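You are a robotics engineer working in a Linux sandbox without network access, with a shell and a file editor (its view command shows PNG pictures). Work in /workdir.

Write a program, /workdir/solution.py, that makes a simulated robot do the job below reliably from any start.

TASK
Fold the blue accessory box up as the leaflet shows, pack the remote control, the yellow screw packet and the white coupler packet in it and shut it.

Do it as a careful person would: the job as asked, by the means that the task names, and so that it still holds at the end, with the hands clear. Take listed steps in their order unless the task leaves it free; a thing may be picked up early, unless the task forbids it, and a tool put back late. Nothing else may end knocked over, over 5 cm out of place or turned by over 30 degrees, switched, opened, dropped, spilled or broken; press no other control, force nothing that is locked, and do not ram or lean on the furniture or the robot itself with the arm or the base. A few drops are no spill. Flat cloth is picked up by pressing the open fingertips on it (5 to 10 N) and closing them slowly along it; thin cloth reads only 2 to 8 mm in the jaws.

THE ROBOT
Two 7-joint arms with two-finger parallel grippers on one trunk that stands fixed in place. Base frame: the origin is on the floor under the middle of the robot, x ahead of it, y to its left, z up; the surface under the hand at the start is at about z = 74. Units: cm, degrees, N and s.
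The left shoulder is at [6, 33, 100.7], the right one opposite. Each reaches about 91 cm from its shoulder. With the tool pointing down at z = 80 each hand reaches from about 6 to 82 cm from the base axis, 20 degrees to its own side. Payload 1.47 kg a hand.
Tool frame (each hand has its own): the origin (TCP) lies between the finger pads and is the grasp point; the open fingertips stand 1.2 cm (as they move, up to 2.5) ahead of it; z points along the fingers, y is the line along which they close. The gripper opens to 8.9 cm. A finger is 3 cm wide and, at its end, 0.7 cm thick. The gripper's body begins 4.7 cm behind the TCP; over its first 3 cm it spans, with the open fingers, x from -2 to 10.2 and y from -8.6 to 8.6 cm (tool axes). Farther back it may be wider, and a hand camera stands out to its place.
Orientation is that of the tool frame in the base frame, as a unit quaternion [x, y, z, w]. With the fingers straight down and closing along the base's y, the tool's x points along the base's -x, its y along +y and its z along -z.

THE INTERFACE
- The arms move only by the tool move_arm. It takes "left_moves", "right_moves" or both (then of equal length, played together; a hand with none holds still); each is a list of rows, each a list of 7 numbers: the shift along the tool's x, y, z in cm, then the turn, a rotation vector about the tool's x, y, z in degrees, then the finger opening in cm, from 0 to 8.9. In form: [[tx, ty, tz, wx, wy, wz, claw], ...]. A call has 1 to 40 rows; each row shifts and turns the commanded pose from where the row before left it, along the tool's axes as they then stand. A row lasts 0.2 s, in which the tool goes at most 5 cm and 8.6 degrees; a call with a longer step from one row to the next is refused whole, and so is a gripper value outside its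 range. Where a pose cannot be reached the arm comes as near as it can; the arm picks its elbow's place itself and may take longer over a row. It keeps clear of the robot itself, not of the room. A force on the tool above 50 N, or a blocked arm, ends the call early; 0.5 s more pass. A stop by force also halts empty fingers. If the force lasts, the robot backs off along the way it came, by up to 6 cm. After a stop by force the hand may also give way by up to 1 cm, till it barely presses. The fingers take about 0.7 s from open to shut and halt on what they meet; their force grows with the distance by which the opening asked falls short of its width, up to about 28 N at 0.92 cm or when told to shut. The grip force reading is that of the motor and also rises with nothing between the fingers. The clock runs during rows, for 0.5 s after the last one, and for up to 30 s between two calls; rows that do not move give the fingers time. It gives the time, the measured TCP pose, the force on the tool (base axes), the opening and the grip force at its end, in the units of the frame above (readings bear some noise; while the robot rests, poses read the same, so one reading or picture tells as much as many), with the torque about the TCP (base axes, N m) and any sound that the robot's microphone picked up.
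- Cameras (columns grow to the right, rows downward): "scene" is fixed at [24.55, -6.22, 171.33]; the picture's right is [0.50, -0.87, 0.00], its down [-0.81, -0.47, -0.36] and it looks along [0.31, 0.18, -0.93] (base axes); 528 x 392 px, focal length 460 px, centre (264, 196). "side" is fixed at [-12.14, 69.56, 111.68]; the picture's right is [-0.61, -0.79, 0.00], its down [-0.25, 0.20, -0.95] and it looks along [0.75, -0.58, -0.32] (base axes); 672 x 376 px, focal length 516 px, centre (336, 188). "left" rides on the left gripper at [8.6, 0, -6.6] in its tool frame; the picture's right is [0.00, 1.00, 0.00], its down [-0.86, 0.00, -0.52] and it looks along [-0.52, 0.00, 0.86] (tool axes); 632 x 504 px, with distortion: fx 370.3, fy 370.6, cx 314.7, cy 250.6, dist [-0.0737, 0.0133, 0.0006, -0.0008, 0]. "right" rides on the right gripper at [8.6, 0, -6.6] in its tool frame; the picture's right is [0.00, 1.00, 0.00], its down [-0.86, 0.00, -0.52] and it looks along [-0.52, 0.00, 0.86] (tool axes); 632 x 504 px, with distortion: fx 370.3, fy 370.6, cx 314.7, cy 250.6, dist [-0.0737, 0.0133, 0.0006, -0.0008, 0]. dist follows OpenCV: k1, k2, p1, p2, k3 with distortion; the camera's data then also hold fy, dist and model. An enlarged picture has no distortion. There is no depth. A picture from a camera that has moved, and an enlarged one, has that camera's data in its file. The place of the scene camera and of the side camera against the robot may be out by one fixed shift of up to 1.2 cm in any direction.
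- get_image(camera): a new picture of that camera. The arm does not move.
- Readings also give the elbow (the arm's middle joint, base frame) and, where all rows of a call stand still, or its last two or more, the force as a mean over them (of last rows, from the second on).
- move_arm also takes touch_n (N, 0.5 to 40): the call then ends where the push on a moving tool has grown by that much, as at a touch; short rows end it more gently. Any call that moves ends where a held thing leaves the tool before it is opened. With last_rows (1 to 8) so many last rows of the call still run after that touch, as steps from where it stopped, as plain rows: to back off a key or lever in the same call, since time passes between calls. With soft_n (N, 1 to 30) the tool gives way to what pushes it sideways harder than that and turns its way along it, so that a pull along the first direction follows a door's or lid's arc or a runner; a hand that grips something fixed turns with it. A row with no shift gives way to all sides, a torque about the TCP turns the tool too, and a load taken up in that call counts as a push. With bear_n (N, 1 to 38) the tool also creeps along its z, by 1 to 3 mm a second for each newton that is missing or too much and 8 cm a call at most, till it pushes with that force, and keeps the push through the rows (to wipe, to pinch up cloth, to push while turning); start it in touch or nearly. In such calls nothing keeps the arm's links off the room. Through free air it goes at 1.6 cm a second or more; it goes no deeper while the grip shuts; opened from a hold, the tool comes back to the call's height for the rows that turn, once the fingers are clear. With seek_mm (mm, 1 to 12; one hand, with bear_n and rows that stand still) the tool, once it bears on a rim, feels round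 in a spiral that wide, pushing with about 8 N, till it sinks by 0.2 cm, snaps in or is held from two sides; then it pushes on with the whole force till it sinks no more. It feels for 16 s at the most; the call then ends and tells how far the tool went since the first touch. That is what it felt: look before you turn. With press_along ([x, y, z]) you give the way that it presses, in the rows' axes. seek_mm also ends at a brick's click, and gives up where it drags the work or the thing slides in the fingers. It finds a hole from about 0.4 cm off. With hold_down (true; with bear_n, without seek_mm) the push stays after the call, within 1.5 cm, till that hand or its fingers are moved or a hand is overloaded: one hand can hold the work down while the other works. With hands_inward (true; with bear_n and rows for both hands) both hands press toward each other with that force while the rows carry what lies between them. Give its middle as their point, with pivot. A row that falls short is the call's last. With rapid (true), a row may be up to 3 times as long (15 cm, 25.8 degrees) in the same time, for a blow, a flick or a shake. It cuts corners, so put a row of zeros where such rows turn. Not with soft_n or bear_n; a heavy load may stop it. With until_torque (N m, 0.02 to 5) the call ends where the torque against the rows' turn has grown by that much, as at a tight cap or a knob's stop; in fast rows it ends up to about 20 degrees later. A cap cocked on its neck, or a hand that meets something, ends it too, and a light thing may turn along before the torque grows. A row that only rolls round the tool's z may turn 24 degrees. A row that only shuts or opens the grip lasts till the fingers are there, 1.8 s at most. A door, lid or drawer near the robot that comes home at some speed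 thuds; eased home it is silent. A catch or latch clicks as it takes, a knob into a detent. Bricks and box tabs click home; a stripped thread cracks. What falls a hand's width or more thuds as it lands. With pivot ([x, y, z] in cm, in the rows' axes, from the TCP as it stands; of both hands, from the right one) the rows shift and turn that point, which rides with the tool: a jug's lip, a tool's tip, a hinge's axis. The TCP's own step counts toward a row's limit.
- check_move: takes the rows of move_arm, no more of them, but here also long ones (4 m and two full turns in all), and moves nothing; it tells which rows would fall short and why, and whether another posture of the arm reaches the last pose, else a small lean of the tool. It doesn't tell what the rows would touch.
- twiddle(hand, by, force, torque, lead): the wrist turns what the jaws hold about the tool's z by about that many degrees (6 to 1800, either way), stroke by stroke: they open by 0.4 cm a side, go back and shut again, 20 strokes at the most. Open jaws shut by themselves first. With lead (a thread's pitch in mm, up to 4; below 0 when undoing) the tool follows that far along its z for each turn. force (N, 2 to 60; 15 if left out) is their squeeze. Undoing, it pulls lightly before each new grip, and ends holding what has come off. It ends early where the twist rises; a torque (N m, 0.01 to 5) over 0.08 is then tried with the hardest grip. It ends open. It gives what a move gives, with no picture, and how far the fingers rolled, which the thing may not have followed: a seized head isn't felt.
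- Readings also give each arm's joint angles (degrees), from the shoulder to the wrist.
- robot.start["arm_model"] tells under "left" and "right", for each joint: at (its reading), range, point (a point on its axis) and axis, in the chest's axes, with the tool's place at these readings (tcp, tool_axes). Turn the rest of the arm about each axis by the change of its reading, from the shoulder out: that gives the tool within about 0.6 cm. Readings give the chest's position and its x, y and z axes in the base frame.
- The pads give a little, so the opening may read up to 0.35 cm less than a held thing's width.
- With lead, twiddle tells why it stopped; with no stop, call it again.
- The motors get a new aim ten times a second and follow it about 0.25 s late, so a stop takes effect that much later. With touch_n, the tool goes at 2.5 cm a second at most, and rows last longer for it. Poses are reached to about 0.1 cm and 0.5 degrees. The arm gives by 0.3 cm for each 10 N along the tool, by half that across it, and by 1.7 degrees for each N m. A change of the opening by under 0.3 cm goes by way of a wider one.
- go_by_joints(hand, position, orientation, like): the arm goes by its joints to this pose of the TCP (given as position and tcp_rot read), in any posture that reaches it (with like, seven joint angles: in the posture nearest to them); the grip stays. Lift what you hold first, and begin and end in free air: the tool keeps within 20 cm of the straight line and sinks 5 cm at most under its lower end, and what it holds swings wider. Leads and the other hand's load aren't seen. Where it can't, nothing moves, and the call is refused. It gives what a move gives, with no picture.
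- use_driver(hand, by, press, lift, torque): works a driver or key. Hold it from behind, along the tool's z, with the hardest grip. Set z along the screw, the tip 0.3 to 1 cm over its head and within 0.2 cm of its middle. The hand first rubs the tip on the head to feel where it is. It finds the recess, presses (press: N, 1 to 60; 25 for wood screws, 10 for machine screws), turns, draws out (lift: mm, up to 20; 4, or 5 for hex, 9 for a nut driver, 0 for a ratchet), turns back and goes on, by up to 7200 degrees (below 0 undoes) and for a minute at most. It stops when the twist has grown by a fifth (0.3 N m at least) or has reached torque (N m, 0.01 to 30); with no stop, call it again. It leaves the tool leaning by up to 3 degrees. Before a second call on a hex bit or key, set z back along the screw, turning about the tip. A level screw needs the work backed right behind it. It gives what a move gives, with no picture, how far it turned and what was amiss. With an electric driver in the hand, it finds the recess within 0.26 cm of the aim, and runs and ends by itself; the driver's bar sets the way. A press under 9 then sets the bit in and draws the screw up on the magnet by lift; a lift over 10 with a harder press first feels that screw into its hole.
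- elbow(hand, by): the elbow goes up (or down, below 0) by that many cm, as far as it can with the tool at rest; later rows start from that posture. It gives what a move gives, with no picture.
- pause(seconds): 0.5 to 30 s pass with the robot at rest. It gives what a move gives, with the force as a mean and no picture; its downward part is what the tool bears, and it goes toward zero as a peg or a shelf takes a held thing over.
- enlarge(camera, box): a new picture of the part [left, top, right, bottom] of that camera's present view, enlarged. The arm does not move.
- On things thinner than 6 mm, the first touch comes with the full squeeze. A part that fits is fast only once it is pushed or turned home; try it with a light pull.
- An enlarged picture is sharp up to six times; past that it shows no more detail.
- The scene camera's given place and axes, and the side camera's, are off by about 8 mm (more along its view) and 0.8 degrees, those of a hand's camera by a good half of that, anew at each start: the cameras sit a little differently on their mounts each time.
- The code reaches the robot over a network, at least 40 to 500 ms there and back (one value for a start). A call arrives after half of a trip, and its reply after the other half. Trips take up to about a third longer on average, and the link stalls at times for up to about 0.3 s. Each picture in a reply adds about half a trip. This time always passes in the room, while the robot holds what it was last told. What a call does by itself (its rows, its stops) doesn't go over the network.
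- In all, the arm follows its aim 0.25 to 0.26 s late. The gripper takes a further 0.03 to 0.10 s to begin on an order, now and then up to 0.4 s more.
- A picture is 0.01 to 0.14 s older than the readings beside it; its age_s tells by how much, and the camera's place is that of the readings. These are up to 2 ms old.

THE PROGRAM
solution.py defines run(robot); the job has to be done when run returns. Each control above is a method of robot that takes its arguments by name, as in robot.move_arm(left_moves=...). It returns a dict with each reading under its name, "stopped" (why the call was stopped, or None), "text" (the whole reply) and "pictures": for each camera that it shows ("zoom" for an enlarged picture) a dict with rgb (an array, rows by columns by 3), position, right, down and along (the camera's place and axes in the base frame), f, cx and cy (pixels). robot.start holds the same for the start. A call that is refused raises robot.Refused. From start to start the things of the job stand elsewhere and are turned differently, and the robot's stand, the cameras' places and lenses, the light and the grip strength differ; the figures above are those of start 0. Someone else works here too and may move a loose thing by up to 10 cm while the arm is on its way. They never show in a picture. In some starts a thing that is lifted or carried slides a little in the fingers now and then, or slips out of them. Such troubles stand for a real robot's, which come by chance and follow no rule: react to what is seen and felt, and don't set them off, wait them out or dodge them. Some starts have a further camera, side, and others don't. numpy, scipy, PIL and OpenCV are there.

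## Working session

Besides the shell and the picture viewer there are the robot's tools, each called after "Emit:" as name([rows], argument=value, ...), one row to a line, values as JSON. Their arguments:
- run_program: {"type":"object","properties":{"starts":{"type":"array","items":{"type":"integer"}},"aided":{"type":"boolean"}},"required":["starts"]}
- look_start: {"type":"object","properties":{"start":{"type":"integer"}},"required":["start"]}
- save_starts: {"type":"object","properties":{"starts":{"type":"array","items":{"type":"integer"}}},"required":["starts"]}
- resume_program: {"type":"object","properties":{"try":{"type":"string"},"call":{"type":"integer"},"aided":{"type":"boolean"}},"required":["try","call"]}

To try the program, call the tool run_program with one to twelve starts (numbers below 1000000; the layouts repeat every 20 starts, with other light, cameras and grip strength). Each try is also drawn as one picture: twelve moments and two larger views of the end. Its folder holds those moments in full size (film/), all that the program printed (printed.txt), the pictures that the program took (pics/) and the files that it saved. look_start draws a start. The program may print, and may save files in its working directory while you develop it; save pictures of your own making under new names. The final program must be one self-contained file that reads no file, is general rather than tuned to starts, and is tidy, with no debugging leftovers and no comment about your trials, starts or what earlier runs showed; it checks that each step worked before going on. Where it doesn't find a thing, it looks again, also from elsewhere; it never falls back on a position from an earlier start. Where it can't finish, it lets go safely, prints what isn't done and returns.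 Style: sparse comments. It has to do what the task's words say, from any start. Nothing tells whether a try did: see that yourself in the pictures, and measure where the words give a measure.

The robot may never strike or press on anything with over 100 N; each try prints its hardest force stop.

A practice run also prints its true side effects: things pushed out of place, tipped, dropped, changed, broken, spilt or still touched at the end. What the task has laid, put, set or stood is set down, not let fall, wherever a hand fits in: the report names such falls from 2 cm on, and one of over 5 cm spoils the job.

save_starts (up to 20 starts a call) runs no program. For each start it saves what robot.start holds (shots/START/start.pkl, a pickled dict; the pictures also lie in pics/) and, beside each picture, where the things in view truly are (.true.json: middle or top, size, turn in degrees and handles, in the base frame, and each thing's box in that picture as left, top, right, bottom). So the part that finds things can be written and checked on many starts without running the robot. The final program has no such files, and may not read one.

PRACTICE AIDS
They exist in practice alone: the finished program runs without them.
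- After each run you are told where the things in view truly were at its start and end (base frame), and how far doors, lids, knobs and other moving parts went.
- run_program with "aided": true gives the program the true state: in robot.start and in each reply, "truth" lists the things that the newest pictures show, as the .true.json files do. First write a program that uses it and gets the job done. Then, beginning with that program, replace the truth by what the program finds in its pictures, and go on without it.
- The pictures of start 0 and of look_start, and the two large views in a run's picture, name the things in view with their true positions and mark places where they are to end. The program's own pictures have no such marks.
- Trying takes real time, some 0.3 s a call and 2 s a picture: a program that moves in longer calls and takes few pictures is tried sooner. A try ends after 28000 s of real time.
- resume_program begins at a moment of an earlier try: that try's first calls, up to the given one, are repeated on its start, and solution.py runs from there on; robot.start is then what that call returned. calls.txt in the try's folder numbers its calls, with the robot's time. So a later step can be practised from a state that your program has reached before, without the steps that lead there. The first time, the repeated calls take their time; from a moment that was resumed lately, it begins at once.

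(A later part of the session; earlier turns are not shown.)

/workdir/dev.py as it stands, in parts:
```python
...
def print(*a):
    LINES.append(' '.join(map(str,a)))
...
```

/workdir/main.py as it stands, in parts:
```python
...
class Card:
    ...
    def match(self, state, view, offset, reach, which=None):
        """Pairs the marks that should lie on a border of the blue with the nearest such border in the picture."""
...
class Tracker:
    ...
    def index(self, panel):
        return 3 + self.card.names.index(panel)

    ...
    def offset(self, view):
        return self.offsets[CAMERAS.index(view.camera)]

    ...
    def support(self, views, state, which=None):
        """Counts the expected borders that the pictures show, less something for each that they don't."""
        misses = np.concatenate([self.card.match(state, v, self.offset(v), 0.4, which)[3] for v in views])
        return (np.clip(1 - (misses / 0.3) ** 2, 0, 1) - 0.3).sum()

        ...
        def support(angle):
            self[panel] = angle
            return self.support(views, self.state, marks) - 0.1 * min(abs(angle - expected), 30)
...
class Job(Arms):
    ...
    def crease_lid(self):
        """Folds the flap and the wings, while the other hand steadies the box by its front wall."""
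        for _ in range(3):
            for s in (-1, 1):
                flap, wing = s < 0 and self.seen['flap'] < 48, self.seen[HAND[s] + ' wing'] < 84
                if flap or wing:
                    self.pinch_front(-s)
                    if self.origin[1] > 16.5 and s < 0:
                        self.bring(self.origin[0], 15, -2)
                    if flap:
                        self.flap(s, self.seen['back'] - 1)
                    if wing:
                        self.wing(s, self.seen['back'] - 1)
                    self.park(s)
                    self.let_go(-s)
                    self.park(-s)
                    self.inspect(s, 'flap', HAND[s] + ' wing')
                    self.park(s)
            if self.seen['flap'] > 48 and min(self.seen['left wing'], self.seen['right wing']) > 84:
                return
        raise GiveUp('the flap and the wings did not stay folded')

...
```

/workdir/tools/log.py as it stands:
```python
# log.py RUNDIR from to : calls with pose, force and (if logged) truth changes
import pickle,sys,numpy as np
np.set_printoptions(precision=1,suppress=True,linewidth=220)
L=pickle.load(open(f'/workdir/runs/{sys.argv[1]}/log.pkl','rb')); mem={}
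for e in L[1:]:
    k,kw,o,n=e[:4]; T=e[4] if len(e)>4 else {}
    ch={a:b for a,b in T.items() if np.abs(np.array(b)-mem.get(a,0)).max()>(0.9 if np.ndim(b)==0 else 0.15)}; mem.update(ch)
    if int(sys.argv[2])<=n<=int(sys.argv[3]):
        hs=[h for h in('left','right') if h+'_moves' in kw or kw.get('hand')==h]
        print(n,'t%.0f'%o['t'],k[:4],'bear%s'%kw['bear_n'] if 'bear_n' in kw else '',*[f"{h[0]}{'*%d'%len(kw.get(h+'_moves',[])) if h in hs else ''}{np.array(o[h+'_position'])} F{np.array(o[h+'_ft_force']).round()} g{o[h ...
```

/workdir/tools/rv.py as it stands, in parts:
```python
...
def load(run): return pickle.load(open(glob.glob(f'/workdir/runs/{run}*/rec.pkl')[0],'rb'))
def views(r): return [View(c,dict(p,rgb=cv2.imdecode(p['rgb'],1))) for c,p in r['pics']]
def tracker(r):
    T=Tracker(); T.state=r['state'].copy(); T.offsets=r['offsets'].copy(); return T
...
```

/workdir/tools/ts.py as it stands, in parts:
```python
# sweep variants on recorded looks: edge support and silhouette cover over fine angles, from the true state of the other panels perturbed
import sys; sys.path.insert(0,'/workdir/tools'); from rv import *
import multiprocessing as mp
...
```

Emit:
run_program(starts=[40,48,50,52,54,55], aided=true)

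```text
start 40: the program ran to its end; ended at 831 s after 386 calls; force stops 0; side effects: none; picture: runs/055_start40/film.png
truly, at the start (base frame, cm): blue accessory box middle [38.7, 15.6, 74.1], turned -89.0 degrees; remote control middle [59.8, -2.4, 75.8], turned -82.0 degrees; blue accessory box inside top [39.1, 15.6, 74.3], turned -89.0 degrees; yellow screw packet middle [60.9, -9.7, 75.8], turned -82.0 degrees; white coupler packet middle [62.0, -17.1, 75.8], turned -82.0 degrees; blue accessory box left back ear middle [48.1, 28.1, 74.1], turned to 0.0 degrees (shut 90.0, open 0.0); blue accessory box left outer wall middle [38.4, 29.1, 74.1], turned to 0.0 degrees (shut 90.0, open 0.0); blue accessory box left wall top middle [38.3, 33.1, 74.1], turned to 0.0 degrees (shut 90.0, open 0.0); blue accessory box back wall middle [48.5, 15.8, 74.1], turned to -0.0 degrees (shut 90.0, open 0.0); blue accessory box left lid wing middle [57.9, 27.5, 74.1], turned to 0.0 degrees (shut 90.0, open 0.0); blue accessory box left inner wall middle [38.2, 37.0, 74.1], turned to 0.0 degrees (shut 90.0, open 0.0); blue accessory box lid middle [58.1, 16.0, 74.1], turned to -0.0 degrees (shut 90.0, open 0.0); blue accessory box left front ear middle [28.7, 27.7, 74.1], turned to -0.0 degrees (shut 90.0, open 0.0); blue accessory box right inner wall middle [39.1, -5.8, 74.1], turned to 0.0 degrees (shut 90.0, open 0.0); blue accessory box front wall middle [28.9, 15.4, 74.1], turned to 0.0 degrees (shut 90.0, open 0.0); blue accessory box right wall top middle [39.0, -1.9, 74.1], turned to 0.0 degrees (shut 90.0, open 0.0)
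truly, at the end (base frame, cm): blue accessory box middle [41.9, 14.9, 74.1], turned -92.0 degrees; remote control middle [42.2, 14.9, 75.1], turned -92.0 degrees; blue accessory box inside top [42.3, 14.9, 74.3], turned -92.0 degrees; yellow screw packet middle [41.8, 20.4, 75.1], turned -92.0 degrees; white coupler packet middle [41.6, 9.0, 75.1], turned -90.0 degrees; red t-shirt middle [37.0, -37.0, 77.3]; grey washing basket middle [38.0, -37.6, 76.0], turned -90.0 degrees; blue accessory box left wall top middle [42.2, 24.4, 81.4], turned to 91.4 degrees (shut 90.0, open 0.0); blue accessory box left front ear middle [38.7, 24.6, 77.8], turned to 89.5 degrees (shut 90.0, open 0.0); blue accessory box left lid wing middle [42.2, 23.7, 78.8], turned to 89.1 degrees (shut 90.0, open 0.0); blue accessory box left outer wall middle [42.2, 24.8, 77.8], turned to 89.6 degrees (shut 90.0, open 0.0); blue accessory box left inner wall middle [42.2, 24.1, 77.8], turned to 88.0 degrees (shut 90.0, open 0.0); blue accessory box left back ear middle [45.5, 24.3, 77.6], turned to 89.6 degrees (shut 90.0, open 0.0); blue accessory box lid middle [41.9, 14.9, 81.5], turned to 88.0 degrees (shut 90.0, open 0.0); teal t-shirt middle [62.4, 60.1, 77.2]; blue accessory box tuck flap middle [36.0, 15.2, 78.3], turned to 91.4 degrees (shut 90.0, open 0.0)
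truly, parts that move: blue accessory box left back ear turns from 90 (shut) to 0 (open) degrees: 0 at the start, -0.2 to 154 on the way, 89.6 at the end; blue accessory box left outer wall turns from 90 (shut) to 0 (open) degrees: 0 at the start, -1.1 to 90.3 on the way, 89.6 at the end; blue accessory box left wall top turns from 90 (shut) to 0 (open) degrees: 0 at the start, 0 to 99.6 on the way, 91.4 at the end; blue accessory box back wall turns from 90 (shut) to 0 (open) degrees: -0 at the start, -0.1 to 136.3 on the way, 91 at the end; blue accessory box left lid wing turns from 90 (shut) to 0 (open) degrees: 0 at the start, 0 to 162.6 on the way, 89.1 at the end; blue accessory box left inner wall turns from 90 (shut) to 0 (open) degrees: 0 at the start, 0 to 107.8 on the way, 88 at the end; blue accessory box lid turns from 90 (shut) to 0 (open) degrees: -0 at the start, -1.6 to 88 on the way, 88 at the end; blue accessory box left front ear turns from 90 (shut) to 0 (open) degrees: -0 at the start, -1.3 to 164.1 on the way, 89.5 at the end
[386] look: [41.9 14.9 -2.1] sh[0.9] e[ 0.05 -0.01 -0.11] llw=89.0/89 rlw=75.8/nan
t 831.3 real 1588

start 48: the program ran to its end; ended at 854 s after 356 calls; force stops 0; side effects: none; picture: runs/055_start48/film.png
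truly, at the start (base frame, cm): blue accessory box middle [48.3, 26.6, 74.1], turned -94.0 degrees; remote control middle [66.0, 1.6, 75.8], turned -90.0 degrees; blue accessory box inside top [48.7, 26.6, 74.3], turned -94.0 degrees; yellow screw packet middle [66.0, -5.8, 75.8], turned -90.0 degrees; white coupler packet middle [66.0, -13.3, 75.8], turned -90.0 degrees; blue accessory box right inner wall middle [46.9, 5.2, 74.1], turned to 0.0 degrees (shut 90.0, open 0.0); blue accessory box right wall top middle [47.2, 9.1, 74.1], turned to 0.0 degrees (shut 90.0, open 0.0); red t-shirt middle [47.0, -32.0, 77.3]; goods board middle [65.0, -5.8, 74.5], turned -90.0 degrees; blue accessory box front wall middle [38.6, 27.2, 74.1], turned to 0.0 degrees (shut 90.0, open 0.0); blue accessory box right front ear middle [37.9, 15.0, 74.1], turned to -0.0 degrees (shut 90.0, open 0.0); blue accessory box right outer wall middle [47.4, 13.1, 74.1], turned to 0.0 degrees (shut 90.0, open 0.0); grey washing basket middle [48.0, -32.6, 76.0], turned -90.0 degrees; blue accessory box right back ear middle [57.2, 13.7, 74.1], turned to 0.0 degrees (shut 90.0, open 0.0); blue accessory box left front ear middle [39.4, 39.5, 74.1], turned to -0.0 degrees (shut 90.0, open 0.0); blue accessory box back wall middle [58.1, 26.0, 74.1], turned to -0.0 degrees (shut 90.0, open 0.0)
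truly, at the end (base frame, cm): blue accessory box middle [41.9, 14.9, 74.1], turned -92.0 degrees; remote control middle [42.4, 14.9, 75.1], turned -92.0 degrees; blue accessory box inside top [42.3, 14.9, 74.3], turned -92.0 degrees; yellow screw packet middle [42.1, 20.9, 75.1], turned -93.0 degrees; white coupler packet middle [42.1, 9.4, 75.1], turned -89.0 degrees; red t-shirt middle [47.0, -32.0, 77.3]; grey washing basket middle [48.0, -32.6, 76.0], turned -90.0 degrees; blue accessory box left wall top middle [42.2, 24.4, 81.5], turned to 89.7 degrees (shut 90.0, open 0.0); blue accessory box left front ear middle [38.6, 24.5, 77.8], turned to 89.6 degrees (shut 90.0, open 0.0); blue accessory box left lid wing middle [42.2, 23.6, 78.8], turned to 89.2 degrees (shut 90.0, open 0.0); blue accessory box left outer wall middle [42.2, 24.7, 77.8], turned to 89.6 degrees (shut 90.0, open 0.0); blue accessory box left inner wall middle [42.2, 24.0, 77.9], turned to 89.8 degrees (shut 90.0, open 0.0); blue accessory box left back ear middle [45.5, 24.3, 77.6], turned to 89.6 degrees (shut 90.0, open 0.0); blue accessory box lid middle [42.0, 14.9, 81.5], turned to 88.1 degrees (shut 90.0, open 0.0); blue accessory box tuck flap middle [36.0, 15.0, 78.3], turned to 91.2 degrees (shut 90.0, open 0.0); blue accessory box front wall middle [35.6, 15.0, 77.8], turned to 86.8 degrees (shut 90.0, open 0.0)
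truly, parts that move: blue accessory box right inner wall turns from 90 (shut) to 0 (open) degrees: 0 at the start, 0 to 110.1 on the way, 93.9 at the end; blue accessory box right wall top turns from 90 (shut) to 0 (open) degrees: 0 at the start, 0 to 99.6 on the way, 85.6 at the end; blue accessory box front wall turns from 90 (shut) to 0 (open) degrees: 0 at the start, -25.1 to 135.1 on the way, 86.8 at the end; blue accessory box right front ear turns from 90 (shut) to 0 (open) degrees: -0 at the start, -5 to 166.4 on the way, 89.6 at the end; blue accessory box right outer wall turns from 90 (shut) to 0 (open) degrees: 0 at the start, -0.9 to 90.3 on the way, 89.6 at the end; blue accessory box right back ear turns from 90 (shut) to 0 (open) degrees: 0 at the start, 0 to 152.9 on the way, 89.6 at the end; blue accessory box left front ear turns from 90 (shut) to 0 (open) degrees: -0 at the start, -1.1 to 167.7 on the way, 89.6 at the end; blue accessory box back wall turns from 90 (shut) to 0 (open) degrees: -0 at the start, -0.1 to 136.4 on the way, 91 at the end
[356] look: [42.  14.8 -1.2] sh[0.9] e[ 0.14 -0.07  0.78] llw=76.5/89! rlw=89.0/nan
t 853.9 real 1618

start 50: the program ran to its end; ended at 826 s after 367 calls; force stops 1, the hardest at 50 N; side effects: none; picture: runs/055_start50/film.png
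truly, at the start (base frame, cm): blue accessory box middle [36.5, 18.9, 74.1], turned -80.0 degrees; remote control middle [56.0, -3.4, 75.8], turned -90.0 degrees; blue accessory box inside top [36.8, 19.0, 74.3], turned -80.0 degrees; yellow screw packet middle [56.0, -10.8, 75.8], turned -90.0 degrees; white coupler packet middle [56.0, -18.3, 75.8], turned -90.0 degrees; blue accessory box left back ear middle [43.8, 32.7, 74.1], turned to 0.0 degrees (shut 90.0, open 0.0); blue accessory box back wall middle [46.1, 20.7, 74.1], turned to -0.0 degrees (shut 90.0, open 0.0); blue accessory box left lid wing middle [53.5, 33.7, 74.1], turned to 0.0 degrees (shut 90.0, open 0.0); blue accessory box left outer wall middle [34.0, 32.2, 74.1], turned to 0.0 degrees (shut 90.0, open 0.0); blue accessory box left wall top middle [33.3, 36.1, 74.1], turned to 0.0 degrees (shut 90.0, open 0.0); blue accessory box lid middle [55.6, 22.4, 74.1], turned to -0.0 degrees (shut 90.0, open 0.0); blue accessory box left inner wall middle [32.6, 40.0, 74.1], turned to 0.0 degrees (shut 90.0, open 0.0); blue accessory box left front ear middle [24.7, 29.3, 74.1], turned to -0.0 degrees (shut 90.0, open 0.0); blue accessory box tuck flap middle [64.7, 24.1, 74.1], turned to -0.0 degrees (shut 90.0, open 0.0); blue accessory box right back ear middle [48.2, 8.6, 74.1], turned to 0.0 degrees (shut 90.0, open 0.0); blue accessory box front wall middle [26.8, 17.2, 74.1], turned to 0.0 degrees (shut 90.0, open 0.0)
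truly, at the end (base frame, cm): blue accessory box middle [40.1, 15.1, 74.1], turned -91.0 degrees; remote control middle [40.4, 15.1, 75.1], turned -90.0 degrees; blue accessory box inside top [40.5, 15.1, 74.3], turned -91.0 degrees; yellow screw packet middle [40.4, 19.9, 75.1], turned -91.0 degrees; white coupler packet middle [40.2, 9.6, 75.1], turned -89.0 degrees; red t-shirt middle [37.0, -37.0, 77.3]; grey washing basket middle [38.0, -37.6, 76.0], turned -90.0 degrees; blue accessory box left wall top middle [40.3, 24.7, 81.4], turned to 92.5 degrees (shut 90.0, open 0.0); blue accessory box left lid wing middle [40.3, 23.9, 78.8], turned to 89.3 degrees (shut 90.0, open 0.0); blue accessory box left outer wall middle [40.4, 25.0, 77.8], turned to 89.6 degrees (shut 90.0, open 0.0); blue accessory box left front ear middle [36.8, 24.7, 77.8], turned to 89.6 degrees (shut 90.0, open 0.0); blue accessory box left inner wall middle [40.3, 24.3, 77.8], turned to 86.9 degrees (shut 90.0, open 0.0); blue accessory box left back ear middle [43.7, 24.6, 77.6], turned to 89.6 degrees (shut 90.0, open 0.0); goods board middle [55.0, -10.8, 74.5], turned -90.0 degrees; blue accessory box lid middle [40.1, 15.1, 81.6], turned to 87.9 degrees (shut 90.0, open 0.0); teal t-shirt middle [62.4, 60.1, 77.2]
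truly, parts that move: blue accessory box left back ear turns from 90 (shut) to 0 (open) degrees: 0 at the start, -0.4 to 155.4 on the way, 89.6 at the end; blue accessory box back wall turns from 90 (shut) to 0 (open) degrees: -0 at the start, -0.1 to 136.4 on the way, 91 at the end; blue accessory box left lid wing turns from 90 (shut) to 0 (open) degrees: 0 at the start, 0 to 164.5 on the way, 89.3 at the end; blue accessory box left outer wall turns from 90 (shut) to 0 (open) degrees: 0 at the start, -1.1 to 90.3 on the way, 89.6 at the end; blue accessory box left wall top turns from 90 (shut) to 0 (open) degrees: 0 at the start, 0 to 99 on the way, 92.5 at the end; blue accessory box lid turns from 90 (shut) to 0 (open) degrees: -0 at the start, -4.4 to 87.9 on the way, 87.9 at the end; blue accessory box left inner wall turns from 90 (shut) to 0 (open) degrees: 0 at the start, 0 to 100.2 on the way, 86.9 at the end; blue accessory box left front ear turns from 90 (shut) to 0 (open) degrees: -0 at the start, -0.7 to 166.6 on the way, 89.6 at the end
[367] look: [40.3 15.1 -0.9] sh[0.8] e[ 0.19 -0.03  0.09] llw=89.0/89 rlw=79.1/nan
t 826.1 real 1531

start 52: the program ran to its end; ended at 912 s after 358 calls; force stops 0; side effects: none; picture: runs/055_start52/film.png
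truly, at the start (base frame, cm): blue accessory box middle [46.1, 20.2, 74.1], turned -104.0 degrees; remote control middle [61.0, -3.4, 75.8], turned -90.0 degrees; blue accessory box inside top [46.4, 20.1, 74.3], turned -104.0 degrees; yellow screw packet middle [61.0, -10.8, 75.8], turned -90.0 degrees; white coupler packet middle [61.0, -18.3, 75.8], turned -90.0 degrees; blue accessory box left back ear middle [58.4, 29.7, 74.1], turned to 0.0 degrees (shut 90.0, open 0.0); blue accessory box left outer wall middle [49.4, 33.3, 74.1], turned to 0.0 degrees (shut 90.0, open 0.0); blue accessory box left wall top middle [50.4, 37.1, 74.1], turned to 0.0 degrees (shut 90.0, open 0.0); blue accessory box back wall middle [55.6, 17.8, 74.1], turned to -0.0 degrees (shut 90.0, open 0.0); blue accessory box left lid wing middle [67.7, 26.5, 74.1], turned to 0.0 degrees (shut 90.0, open 0.0); blue accessory box left inner wall middle [51.3, 40.9, 74.1], turned to 0.0 degrees (shut 90.0, open 0.0); blue accessory box lid middle [64.9, 15.4, 74.1], turned to -0.0 degrees (shut 90.0, open 0.0); blue accessory box left front ear middle [39.7, 34.4, 74.1], turned to -0.0 degrees (shut 90.0, open 0.0); blue accessory box front wall middle [36.6, 22.6, 74.1], turned to 0.0 degrees (shut 90.0, open 0.0); blue accessory box right inner wall middle [40.8, -0.6, 74.1], turned to 0.0 degrees (shut 90.0, open 0.0); blue accessory box right back ear middle [52.4, 5.9, 74.1], turned to 0.0 degrees (shut 90.0, open 0.0)
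truly, at the end (base frame, cm): blue accessory box middle [41.5, 15.1, 74.1], turned -93.0 degrees; remote control middle [41.9, 14.9, 75.1], turned -93.0 degrees; blue accessory box inside top [41.9, 15.0, 74.3], turned -93.0 degrees; yellow screw packet middle [42.2, 20.5, 75.1], turned -97.0 degrees; white coupler packet middle [41.3, 9.4, 75.1], turned -92.0 degrees; red t-shirt middle [42.0, -37.0, 77.3]; grey washing basket middle [43.0, -37.6, 76.0], turned -90.0 degrees; blue accessory box left wall top middle [42.0, 24.6, 81.4], turned to 91.0 degrees (shut 90.0, open 0.0); blue accessory box left front ear middle [38.3, 24.8, 77.9], turned to 89.6 degrees (shut 90.0, open 0.0); blue accessory box left outer wall middle [42.0, 24.9, 77.8], turned to 89.6 degrees (shut 90.0, open 0.0); blue accessory box left lid wing middle [41.9, 23.8, 78.8], turned to 89.9 degrees (shut 90.0, open 0.0); blue accessory box left inner wall middle [42.0, 24.2, 77.8], turned to 88.4 degrees (shut 90.0, open 0.0); blue accessory box left back ear middle [45.3, 24.4, 77.6], turned to 89.6 degrees (shut 90.0, open 0.0); blue accessory box lid middle [41.5, 15.1, 81.5], turned to 88.2 degrees (shut 90.0, open 0.0); blue accessory box tuck flap middle [35.6, 15.4, 78.3], turned to 90.9 degrees (shut 90.0, open 0.0); blue accessory box front wall middle [35.0, 15.4, 77.8], turned to 84.6 degrees (shut 90.0, open 0.0)
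truly, parts that move: blue accessory box left back ear turns from 90 (shut) to 0 (open) degrees: 0 at the start, -0.2 to 151.8 on the way, 89.6 at the end; blue accessory box left outer wall turns from 90 (shut) to 0 (open) degrees: 0 at the start, -1 to 90.3 on the way, 89.6 at the end; blue accessory box left wall top turns from 90 (shut) to 0 (open) degrees: 0 at the start, 0 to 99 on the way, 91 at the end; blue accessory box back wall turns from 90 (shut) to 0 (open) degrees: -0 at the start, -0.1 to 136.3 on the way, 91 at the end; blue accessory box left lid wing turns from 90 (shut) to 0 (open) degrees: 0 at the start, 0 to 164.3 on the way, 89.9 at the end; blue accessory box left inner wall turns from 90 (shut) to 0 (open) degrees: 0 at the start, 0 to 109.9 on the way, 88.4 at the end; blue accessory box lid turns from 90 (shut) to 0 (open) degrees: -0 at the start, -3.1 to 88.2 on the way, 88.2 at the end; blue accessory box left front ear turns from 90 (shut) to 0 (open) degrees: -0 at the start, -0.7 to 165.8 on the way, 89.6 at the end
[358] look: [41.4 15.1 -3.7] sh[0.8] e[-0.14 -0.02 -0.67] llw=89.0/90 rlw=89.0/nan
t 911.6 real 1719

start 54: the program ran to its end; ended at 772 s after 352 calls; force stops 0; side effects: none; picture: runs/055_start54/film.png
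truly, at the start (base frame, cm): blue accessory box middle [43.1, 7.4, 74.1], turned -75.0 degrees; remote control middle [65.6, -12.7, 75.8], turned -92.0 degrees; blue accessory box inside top [43.5, 7.5, 74.3], turned -75.0 degrees; yellow screw packet middle [65.4, -20.1, 75.8], turned -92.0 degrees; white coupler packet middle [65.2, -27.6, 75.8], turned -92.0 degrees; blue accessory box back wall middle [52.6, 10.0, 74.1], turned to -0.0 degrees (shut 90.0, open 0.0); blue accessory box left outer wall middle [39.6, 20.4, 74.1], turned to 0.0 degrees (shut 90.0, open 0.0); blue accessory box left back ear middle [49.2, 21.8, 74.1], turned to 0.0 degrees (shut 90.0, open 0.0); blue accessory box left wall top middle [38.5, 24.3, 74.1], turned to 0.0 degrees (shut 90.0, open 0.0); blue accessory box front wall middle [33.7, 4.9, 74.1], turned to 0.0 degrees (shut 90.0, open 0.0); blue accessory box left front ear middle [30.6, 16.7, 74.1], turned to -0.0 degrees (shut 90.0, open 0.0); blue accessory box left inner wall middle [37.5, 28.1, 74.1], turned to 0.0 degrees (shut 90.0, open 0.0); blue accessory box right inner wall middle [48.7, -13.2, 74.1], turned to 0.0 degrees (shut 90.0, open 0.0); blue accessory box lid middle [61.9, 12.5, 74.1], turned to -0.0 degrees (shut 90.0, open 0.0); blue accessory box left lid wing middle [58.9, 23.6, 74.1], turned to 0.0 degrees (shut 90.0, open 0.0); blue accessory box right back ear middle [55.6, -1.9, 74.1], turned to 0.0 degrees (shut 90.0, open 0.0)
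truly, at the end (base frame, cm): blue accessory box middle [42.4, 14.2, 74.1], turned -89.0 degrees; remote control middle [42.8, 14.3, 75.1], turned -89.0 degrees; blue accessory box inside top [42.8, 14.2, 74.3], turned -89.0 degrees; yellow screw packet middle [42.7, 19.9, 75.1], turned -90.0 degrees; white coupler packet middle [42.9, 8.9, 75.1], turned -86.0 degrees; blue accessory box left wall top middle [42.1, 23.7, 81.5], turned to 86.5 degrees (shut 90.0, open 0.0); red t-shirt middle [47.0, -47.0, 77.3]; blue accessory box left lid wing middle [42.1, 22.9, 78.9], turned to 89.1 degrees (shut 90.0, open 0.0); blue accessory box left outer wall middle [42.1, 24.0, 77.8], turned to 89.6 degrees (shut 90.0, open 0.0); blue accessory box left front ear middle [38.7, 23.6, 77.7], turned to 89.6 degrees (shut 90.0, open 0.0); blue accessory box left inner wall middle [42.2, 23.3, 77.9], turned to 92.9 degrees (shut 90.0, open 0.0); grey washing basket middle [48.0, -47.6, 76.0], turned -90.0 degrees; blue accessory box left back ear middle [45.5, 23.8, 77.6], turned to 89.6 degrees (shut 90.0, open 0.0); blue accessory box lid middle [42.4, 14.2, 81.7], turned to 86.9 degrees (shut 90.0, open 0.0); goods board middle [64.4, -20.0, 74.5], turned -92.0 degrees; blue accessory box tuck flap middle [36.5, 14.0, 78.6], turned to 92.7 degrees (shut 90.0, open 0.0)
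truly, parts that move: blue accessory box back wall turns from 90 (shut) to 0 (open) degrees: -0 at the start, -0.1 to 136.7 on the way, 91 at the end; blue accessory box left outer wall turns from 90 (shut) to 0 (open) degrees: 0 at the start, -1.5 to 90.3 on the way, 89.6 at the end; blue accessory box left back ear turns from 90 (shut) to 0 (open) degrees: 0 at the start, -0.2 to 154 on the way, 89.6 at the end; blue accessory box left wall top turns from 90 (shut) to 0 (open) degrees: 0 at the start, 0 to 97.7 on the way, 86.5 at the end; blue accessory box front wall turns from 90 (shut) to 0 (open) degrees: 0 at the start, -25.2 to 134.4 on the way, 89.4 at the end; blue accessory box left front ear turns from 90 (shut) to 0 (open) degrees: -0 at the start, -0.4 to 166.6 on the way, 89.6 at the end; blue accessory box left inner wall turns from 90 (shut) to 0 (open) degrees: 0 at the start, 0 to 110.1 on the way, 92.9 at the end; blue accessory box right inner wall turns from 90 (shut) to 0 (open) degrees: 0 at the start, 0 to 109.9 on the way, 93.2 at the end
[352] look: [42.4 14.2  1.9] sh[1.] e[0.02 0.03 0.87] l=94.0/87 llw=89.0/89 rlw=79.4/nan
t 772.4 real 1484

start 55: the program ran to its end; ended at 978 s after 419 calls; force stops 1, the hardest at 50 N; side effects: none; picture: runs/055_start55/film.png
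truly, at the start (base frame, cm): blue accessory box middle [42.2, 22.9, 74.1], turned -101.0 degrees; remote control middle [58.8, -6.2, 75.8], turned 2.0 degrees; blue accessory box inside top [42.6, 22.9, 74.3], turned -101.0 degrees; yellow screw packet middle [66.2, -5.9, 75.8], turned 2.0 degrees; white coupler packet middle [73.7, -5.6, 75.8], turned 2.0 degrees; blue accessory box front wall middle [32.6, 24.8, 74.1], turned to 0.0 degrees (shut 90.0, open 0.0); blue accessory box left front ear middle [35.0, 36.8, 74.1], turned to -0.0 degrees (shut 90.0, open 0.0); blue accessory box right inner wall middle [38.2, 1.9, 74.1], turned to 0.0 degrees (shut 90.0, open 0.0); blue accessory box left outer wall middle [44.7, 36.2, 74.1], turned to 0.0 degrees (shut 90.0, open 0.0); blue accessory box back wall middle [51.8, 21.1, 74.1], turned to -0.0 degrees (shut 90.0, open 0.0); blue accessory box right wall top middle [38.9, 5.8, 74.1], turned to 0.0 degrees (shut 90.0, open 0.0); blue accessory box left wall top middle [45.4, 40.1, 74.1], turned to 0.0 degrees (shut 90.0, open 0.0); blue accessory box right front ear middle [30.4, 12.7, 74.1], turned to -0.0 degrees (shut 90.0, open 0.0); blue accessory box right outer wall middle [39.7, 9.7, 74.1], turned to 0.0 degrees (shut 90.0, open 0.0); blue accessory box left back ear middle [54.0, 33.2, 74.1], turned to 0.0 degrees (shut 90.0, open 0.0); red t-shirt middle [42.0, -32.0, 77.3]
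truly, at the end (base frame, cm): blue accessory box middle [42.6, 15.5, 74.1], turned -91.0 degrees; remote control middle [42.8, 15.3, 75.1], turned -91.0 degrees; blue accessory box inside top [43.0, 15.5, 74.3], turned -91.0 degrees; yellow screw packet middle [42.7, 21.0, 75.1], turned -94.0 degrees; white coupler packet middle [42.3, 9.8, 75.1], turned -93.0 degrees; red t-shirt middle [42.0, -32.0, 77.3]; blue accessory box left lid wing middle [46.5, 24.1, 87.5], turned to 89.0 degrees (shut 90.0, open 0.0); grey washing basket middle [43.0, -32.6, 76.0], turned -90.0 degrees; blue accessory box left wall top middle [42.8, 25.0, 81.5], turned to 85.1 degrees (shut 90.0, open 0.0); blue accessory box tuck flap middle [46.5, 15.4, 95.4], turned to 55.4 degrees (shut 90.0, open 0.0); blue accessory box left front ear middle [39.4, 25.1, 77.7], turned to 89.6 degrees (shut 90.0, open 0.0); blue accessory box left outer wall middle [42.8, 25.3, 77.8], turned to 89.6 degrees (shut 90.0, open 0.0); blue accessory box left inner wall middle [42.8, 24.6, 77.9], turned to 94.3 degrees (shut 90.0, open 0.0); blue accessory box left back ear middle [46.2, 24.9, 77.7], turned to 89.5 degrees (shut 90.0, open 0.0); blue accessory box lid middle [49.0, 15.3, 87.4], turned to -1.0 degrees (shut 90.0, open 0.0); blue accessory box front wall middle [36.4, 15.6, 77.8], turned to 89.9 degrees (shut 90.0, open 0.0)
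truly, parts that move: blue accessory box front wall turns from 90 (shut) to 0 (open) degrees: 0 at the start, -24.3 to 134.9 on the way, 89.9 at the end; blue accessory box left front ear turns from 90 (shut) to 0 (open) degrees: -0 at the start, -0.9 to 166.5 on the way, 89.6 at the end; blue accessory box right inner wall turns from 90 (shut) to 0 (open) degrees: 0 at the start, 0 to 109.9 on the way, 98 at the end; blue accessory box left outer wall turns from 90 (shut) to 0 (open) degrees: 0 at the start, -1.2 to 90.3 on the way, 89.6 at the end; blue accessory box back wall turns from 90 (shut) to 0 (open) degrees: -0 at the start, -0.1 to 136 on the way, 89.3 at the end; blue accessory box right wall top turns from 90 (shut) to 0 (open) degrees: 0 at the start, 0 to 99.4 on the way, 81.4 at the end; blue accessory box left wall top turns from 90 (shut) to 0 (open) degrees: 0 at the start, 0 to 99 on the way, 85.1 at the end; blue accessory box right front ear turns from 90 (shut) to 0 (open) degrees: -0 at the start, -6.6 to 164.6 on the way, 89.6 at the end
GIVEUP the flap and the wings did not stay folded
t 978.1 real 1807
```

```bash
cd /workdir; tail -32 runs/055_start55/dbg.txt | cut -c1-170; echo; grep -H -E 'levelled|limit' runs/055_*/dbg.txt | sed 's/runs.055_start//; s/.dbg.txt//' | cut -c1-140
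```

```text
[280] found: whi e[0.1 0.  0.  0.5]
[283] gripped: r[ 22.2 -32.    2. ] F[0. 0. 0.] g4.10 24N 
[284] held: whi score1.66 off0.20 e[0.2 0.1 0.2 0.5]
[288] look: [42.7 25.2  0.4] sh[0.1 0.6] e[-0.02  0.05  0.4 ] rwt=90.0/81 riw=90.0/98
[288] held: whi score1.83 off0.60 e[ 0.3 -0.3  0.3  1.4]
[290] down: r[-0.3 -2.5  1.7] F[ 0.  1. -1.] g4.10 24N  box[ 0.  -0.2  0.6]
[298] found: rem e[0.1 0.1 0.  1.5]
[301] gripped: r[ 16.1 -31.6   2.3] F[ 0.  0. -1.] g3.99 26N  box[ 0.  -0.2  0.6]
[302] held: rem score1.73 off-0.21 e[ 0.1 -0.   0.  -0.5]
[306] look: [42.5 24.9  0.8] sh[0.6 0.5] e[-0.18 -0.08 -0.19] fw=90.0/87 bw=84.7/87 rwt=90.0/81 riw=90.0/98
[306] held: rem score1.55 off0.40 e[ 0.1 -0.3 -0.1 -0.6]
[308] down: r[ 0.9 -0.   1.4] F[-0.  0. -0.] g3.99 26N 
[312] look: [42.9 25.1  0.6] sh[0.9] e[ 0.01  0.12 -0.4 ]
[315] look: [42.9 25.1  0.8] sh[0.8 0.4] e[-0.02  0.13 -0.21] rwt=90.0/81
[317] pinched: l[-6.1  3.   3.5] F[-1.  0.  1.] g0.28 25N fw=90
[326] flap held: r[ 8.1 -4.6 23.5] F[-0.  1.  0.] g0.28 25N l=-3
[332] wing over: r[ 6.9 -5.3 14.5] F[-1. -1. -1.] g1.36 0N rlw=166 tf=56 box[-0.1  0.1  1. ]
[342] look: [42.7 14.8 -1.9] sh[0.5 0.6 0.5] e[-0.06 -0.17  0.06] tf=55.8/56 rlw=61.6/89! rwt=90.0/81 riw=90.0/98
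[347] look: [42.8 14.7 -1.9] sh[0.3 0.7] e[-0.04 -0.28  0.09] rlw=61.9/89! rwt=90.0/81 riw=90.0/98
[349] pinched: r[-6.2 -3.   3.4] F[-1. -0.  2.] g0.28 25N 
[355] wing over: l[ 6.3  5.4 14.5] F[-1.  1. -0.] g1.42 0N llw=166 box[ 0.   0.2 -1.1]
[365] look: [42.7 15.2 -1.9] sh[0.7 0.6 0. ] e[-0.03  0.11  0.08] tf=56.5/56 llw=90.2/89 rlw=56.3/89!
[370] look: [42.7 15.2 -1.8] sh[0.6 0.6] e[0.02 0.13 0.18] rwt=90.0/81
[372] pinched: l[-6.2  3.   3.5] F[-0. -0.  2.] g0.30 25N 
[378] wing over: r[ 5.9 -5.3 14.5] F[-0. -1. -0.] g1.42 0N rlw=164 box[-0.   0.1  0.8]
[388] look: [42.6 14.9 -1.7] sh[0.4 0.6 0.4] e[-0.02 -0.29  0.29] tf=55.7/55 rlw=63.0/93! rwt=90.0/81 riw=90.0/98
[393] look: [42.7 15.3 -1.6] sh[0.6 0.6] e[0.05 0.14 0.38] rlw=56.3/93! rwt=90.0/81
[395] pinched: l[-6.2  2.9  3.5] F[-0.  0.  1.] g0.26 25N  box[-0.1 -0.   0.6]
[401] wing over: r[ 6.  -5.2 14.5] F[-0. -1. -0.] g1.19 0N rlw=166 box[-0.1  0.2  0.6]
[411] look: [42.5 15.2 -1.3] sh[0.4 0.5 0.6] e[-0.09 -0.26 -0.3 ] tf=55.6/55 rlw=61.7/96! rwt=90.0/81 riw=90.0/98
GIVEUP the flap and the wings did not stay folded
t 978.1 real 1807

40:[180] levelled: l[-2.   9.5  0.9] F[-3.  0.  7.] g0.98 4N 
40:[211] levelled: r[-2.2 -9.4  1. ] F[-6. -8. 19.] g0.91 3N 
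48:[184] levelled: l[-2.1  9.4  1. ] F[-4.  1.  5.] g0.92 4N liw=89 lwt=92
48:[213] levelled: r[-2.1 -9.4  1. ] F[-2. -5. 16.] g0.97 4N riw=96 rwt=85
50:   >> 29 stopped in row 4 (left hand): the force on the tool passed its limit at 50 N (the readings are from after the stop)
50:[194] levelled: l[-2.1  9.5  0.9] F[-4.  0.  7.] g0.97 2N liw=86 lwt=94
50:[223] levelled: r[-2.  -9.4  1. ] F[ -5. -11.  21.] g0.96 14N 
52:[186] levelled: l[-2.1  9.5  0.9] F[-3. -2.  7.] g0.96 4N liw=87 lwt=93
52:[215] levelled: r[-2.2 -9.4  1. ] F[-3. -8. 16.] g0.96 4N 
54:[184] levelled: l[-2.2  9.5  1. ] F[-4.  2.  8.] g0.98 4N  box[-0.  -0.1 -0.8]
54:[212] levelled: r[-2.2 -9.5  1. ] F[ -5. -11.  21.] g0.96 5N riw=94 rwt=86
55:   >> 45 stopped in row 5 (left hand): the force on the tool passed its limit at 50 N (the readings are from after the stop)
55:[206] levelled: l[-2.1  9.5  1.1] F[ 1. -0. -0.] g0.91 14N liw=95 lwt=85
55:[239] levelled: r[-2.  -9.4  1.1] F[-4. -8. 18.] g0.99 13N  box[-0.1  0.1  0.8]
```

```bash
cd /workdir; python tools/rv.py 055_start55 342; python - <<'E'
import sys; sys.path.insert(0,'/workdir/tools')
from rv import *
R=load('055_start55'); r=[x for x in R if x['n']==342][-1]
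T=tracker(r); V=views(r); print(T.offsets.round(2)); print(dict(zip(T.card.names,r['prior'][3:].round())))
m=np.isin(T.card.owner,[T.card.names.index('right wing')])
for a in range(48,106,6):
    T['right wing']=a
    print(a,[(round(T.support([v],T.state,m),1),len(T.card.match(T.state,v,T.offset(v),0.4,m)[3])) for v in V], 'all',round(T.support(V,T.state),1))
E
```

```text
[[-0.8  -0.55  1.03 -0.14 -0.18 -1.1 ]
 [-0.21 -0.32  0.38 -0.43 -0.22  0.1 ]
 [-0.08 -0.29  1.35 -0.93 -0.1  -0.02]]
{'floor': np.float64(0.0), 'front': np.float64(90.0), 'back': np.float64(86.0), 'lid': np.float64(1.0), 'flap': np.float64(57.0), 'left front ear': np.float64(90.0), 'left back ear': np.float64(90.0), 'left wing': np.float64(1.0), 'left outer': np.float64(90.0), 'left rim': np.float64(90.0), 'left inner': np.float64(90.0), 'right front ear': np.float64(90.0), 'right back ear': np.float64(90.0), 'right wing': np.float64(88.0), 'right outer': np.float64(90.0), 'right rim': np.float64(90.0), 'right inner': np.float64(90.0)}
48 [(np.float64(-4.8), 19), (np.float64(3.6), 46), (np.float64(0.0), 0)] all 75.5
54 [(np.float64(-4.1), 16), (np.float64(3.8), 46), (np.float64(0.0), 0)] all 81.4
60 [(np.float64(-1.2), 14), (np.float64(3.5), 46), (np.float64(0.0), 0)] all 85.5
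66 [(np.float64(-4.9), 23), (np.float64(5.2), 41), (np.float64(0.0), 0)] all 83.5
72 [(np.float64(-6.5), 26), (np.float64(-1.2), 26), (np.float64(0.0), 0)] all 76.7
78 [(np.float64(-7.5), 30), (np.float64(0.9), 24), (np.float64(0.0), 0)] all 79.0
84 [(np.float64(-11.9), 40), (np.float64(6.2), 24), (np.float64(0.0), 0)] all 79.9
90 [(np.float64(-11.7), 39), (np.float64(5.7), 23), (np.float64(0.0), 0)] all 80.2
96 [(np.float64(-5.3), 39), (np.float64(3.3), 16), (np.float64(0.0), 0)] all 83.6
102 [(np.float64(-7.6), 39), (np.float64(0.3), 15), (np.float64(0.0), 0)] all 78.2
```

View /tmp/m.png

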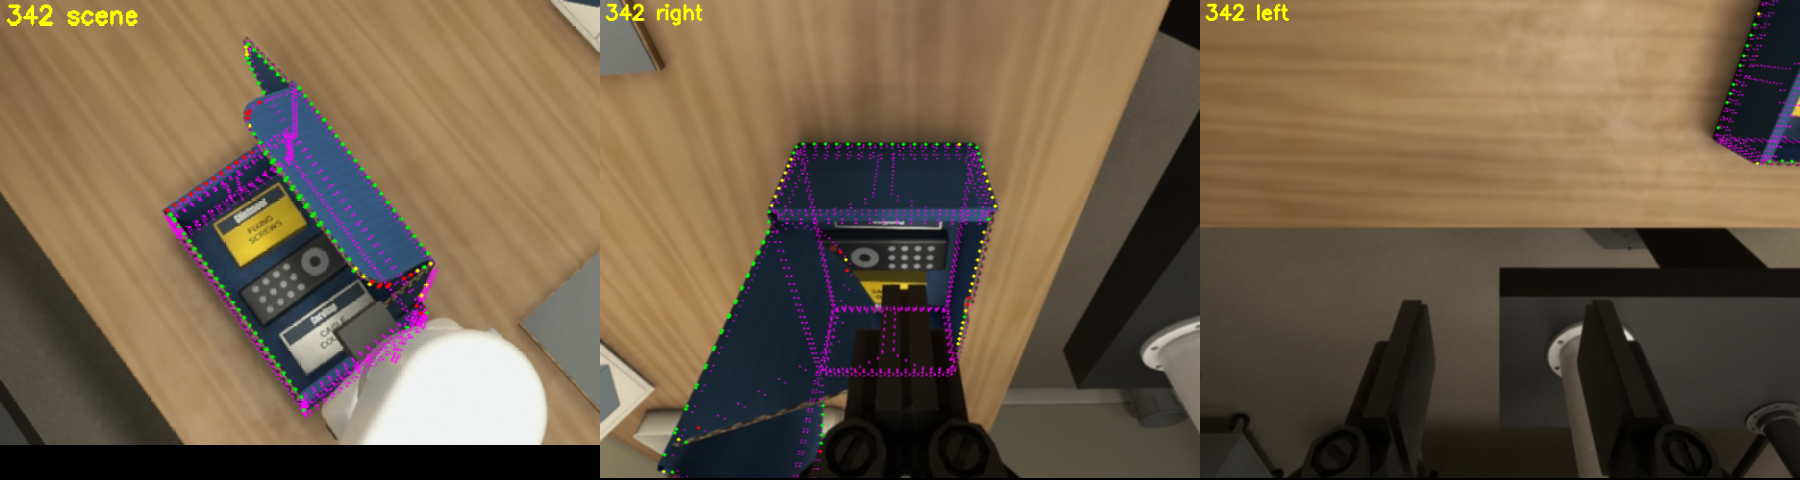

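```bash
cd /workdir; python tools/log.py 055_start50 26 33 | cut -c1-200; echo; python tools/log.py 055_start55 42 47 | cut -c1-200; echo; sed -n 3,22p runs/055_start55/dbg.txt | cut -c1-140; echo; python tools/log.py 055_start50 222 225 | cut -c1-200;  python tools/log.py 055_start50 193 195 | cut -c1-200
```

```text
26 t58 move  r*6[23.6  8.5 77. ] F[ 0. -0.  0.] g0.0 
27 t60 move bear4 r*9[23.6  8.5 76.7] F[-1. -2.  4.] g0.0 
28 t62 move  r*6[24.1  8.6 76.7] F[-8. -4.  6.] g0.0 
29 t63 move  r*14[24.2  8.6 76.7] F[ 0. -2.  4.] g0.0 stopped in row 4 (left hand): the force on the tool passed i blu=[36.7 18.8 74.1 11.   0. ]
30 t66 move  r*10[23.1  8.5 79.6] F[-0. -0. -0.] g0.0 
33 t68 move  l*5[41.1 16.6 78. ] F[-1. -1. -0.] g8.0 stopped in row 3 (left hand): the held thing left the tool; 

42 t81 move  l*2[45.2 19.3 89.5] F[ 0.  1. -0.] g8.0 r*2[26.2 18.2 88.5] F[ 0.  0. -0.] g0.0 
44 t84 move  l*6[45.8 19.3 76.3] F[ 0. -0. -0.] g8.0 
45 t85 move bear26 l*8[46.  19.3 75.8] F[-2.  1.  5.] g8.1 stopped in row 5 (left hand): the force on the tool passed i blu=[ 42.4  22.9  74.1 -11.    0. ]
46 t87 move bear26 l*5[46.  19.2 75.6] F[-2.  1. 26.] g8.5 

[20] look: [ 42.2  23.  -10.6] sh[0.6] e[0.02 0.08 0.36]
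[25] look: [ 42.3  23.  -10.7] sh[0.8 0.9] e[0.01 0.05 0.34]
[27] table: r[-15.2  -7.1   0.2] F[-1. -0.  2.] g0.02 
[33] pried: r[-11.1  -7.    6. ] F[ 0. -1.  0.] g0.02 
[36] look: [ 42.3  22.9 -10.6] sh[0.7 0.5] e[0.03 0.04 0.44] fw=-0.6/0
   >> 37 stopped in row 3 (left hand): the held thing left the tool
[40] look: [ 42.3  22.9 -10.6] sh[0.6 0.5] e[0.02 0.04 0.45] fw=-0.9/0
[43] look: [ 42.3  22.9 -10.5] sh[0.6] e[0.01 0.03 0.47]
   >> 45 stopped in row 5 (left hand): the force on the tool passed its limit at 50 N (the readings are from after the stop)
[48] look: [ 42.4  22.9 -10.5] sh[0.8 0.9] e[0.04 0.01 0.47] fw=-2.4/0
[50] table: r[-14.9  -7.1   0.4] F[-0. -1.  3.] g0.02 
[52] pried: r[-11.7  -7.2   5.2] F[-11.  -5.   4.] g0.02 fw=42
[55] look: [42.6 22.8 -9.5] sh[0.7 0.5] e[ 0.03 -0.01  0.49] fw=17.2/17
[57] front over: r[-4.6 -7.   4.9] F[-3. -1. -0.] g0.02 fw=117
   >> 59 stopped in row 3 (left hand): the held thing left the tool
[62] look: [42.6 22.8 -9.5] sh[0.7 0.7] e[ 0.02 -0.02  0.49] fw=59.3/59
[67] look: [42.6 22.8 -9.5] sh[0.9 0.7] e[ 0.02 -0.02  0.49]
[69] pinched: l[-5.9  3.   3.8] F[-2. -1. 10.] g0.27 25N fw=90
[82] back 97: l[ 8.3  3.1 16. ] F[-2.  1. 14.] g0.34 26N fw=2 bw=97 rfe=-7 box[ 6.9 -0.9  0.5]
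[83] back free: l[ 8.4  3.1 15.9] F[ 1.  1. 14.] g0.29 25N fw=1 rfe=-2 bw=98 box[ 6.9 -0.9 -0.5]

222 t491 move  r*2[37.9 10.9 78. ] F[ 0. -2.  1.] g1.0 
223 t495 move  r*13[38.  11.  77.5] F[ -5. -12.  21.] g1.0 
224 t497 move  r*8[37.8 11.1 78.4] F[-1. -0.  0.] g1.4  riw=92 rwt=87
225 t499 move  r*4[37.9 10.9 78.4] F[-0. -4.  2.] g1.0 
193 t432 move  l*2[38.  23.2 77.9] F[-0.  2.  0.] g1.0  rbe=90
194 t434 move  l*14[38.1 23.2 77.3] F[-4.  0.  7.] g1.0 stopped in row 8 (left hand): the force on the tool changed  blu=[40.5 13.6 74.3  0.   1. ] liw=86 rfe=90 lwt=94
195 t436 move  l*5[37.9 23.3 78.1] F[0. 0. 0.] g1.4  blu=[40.4 13.8 74.3  0.   1. ]
```

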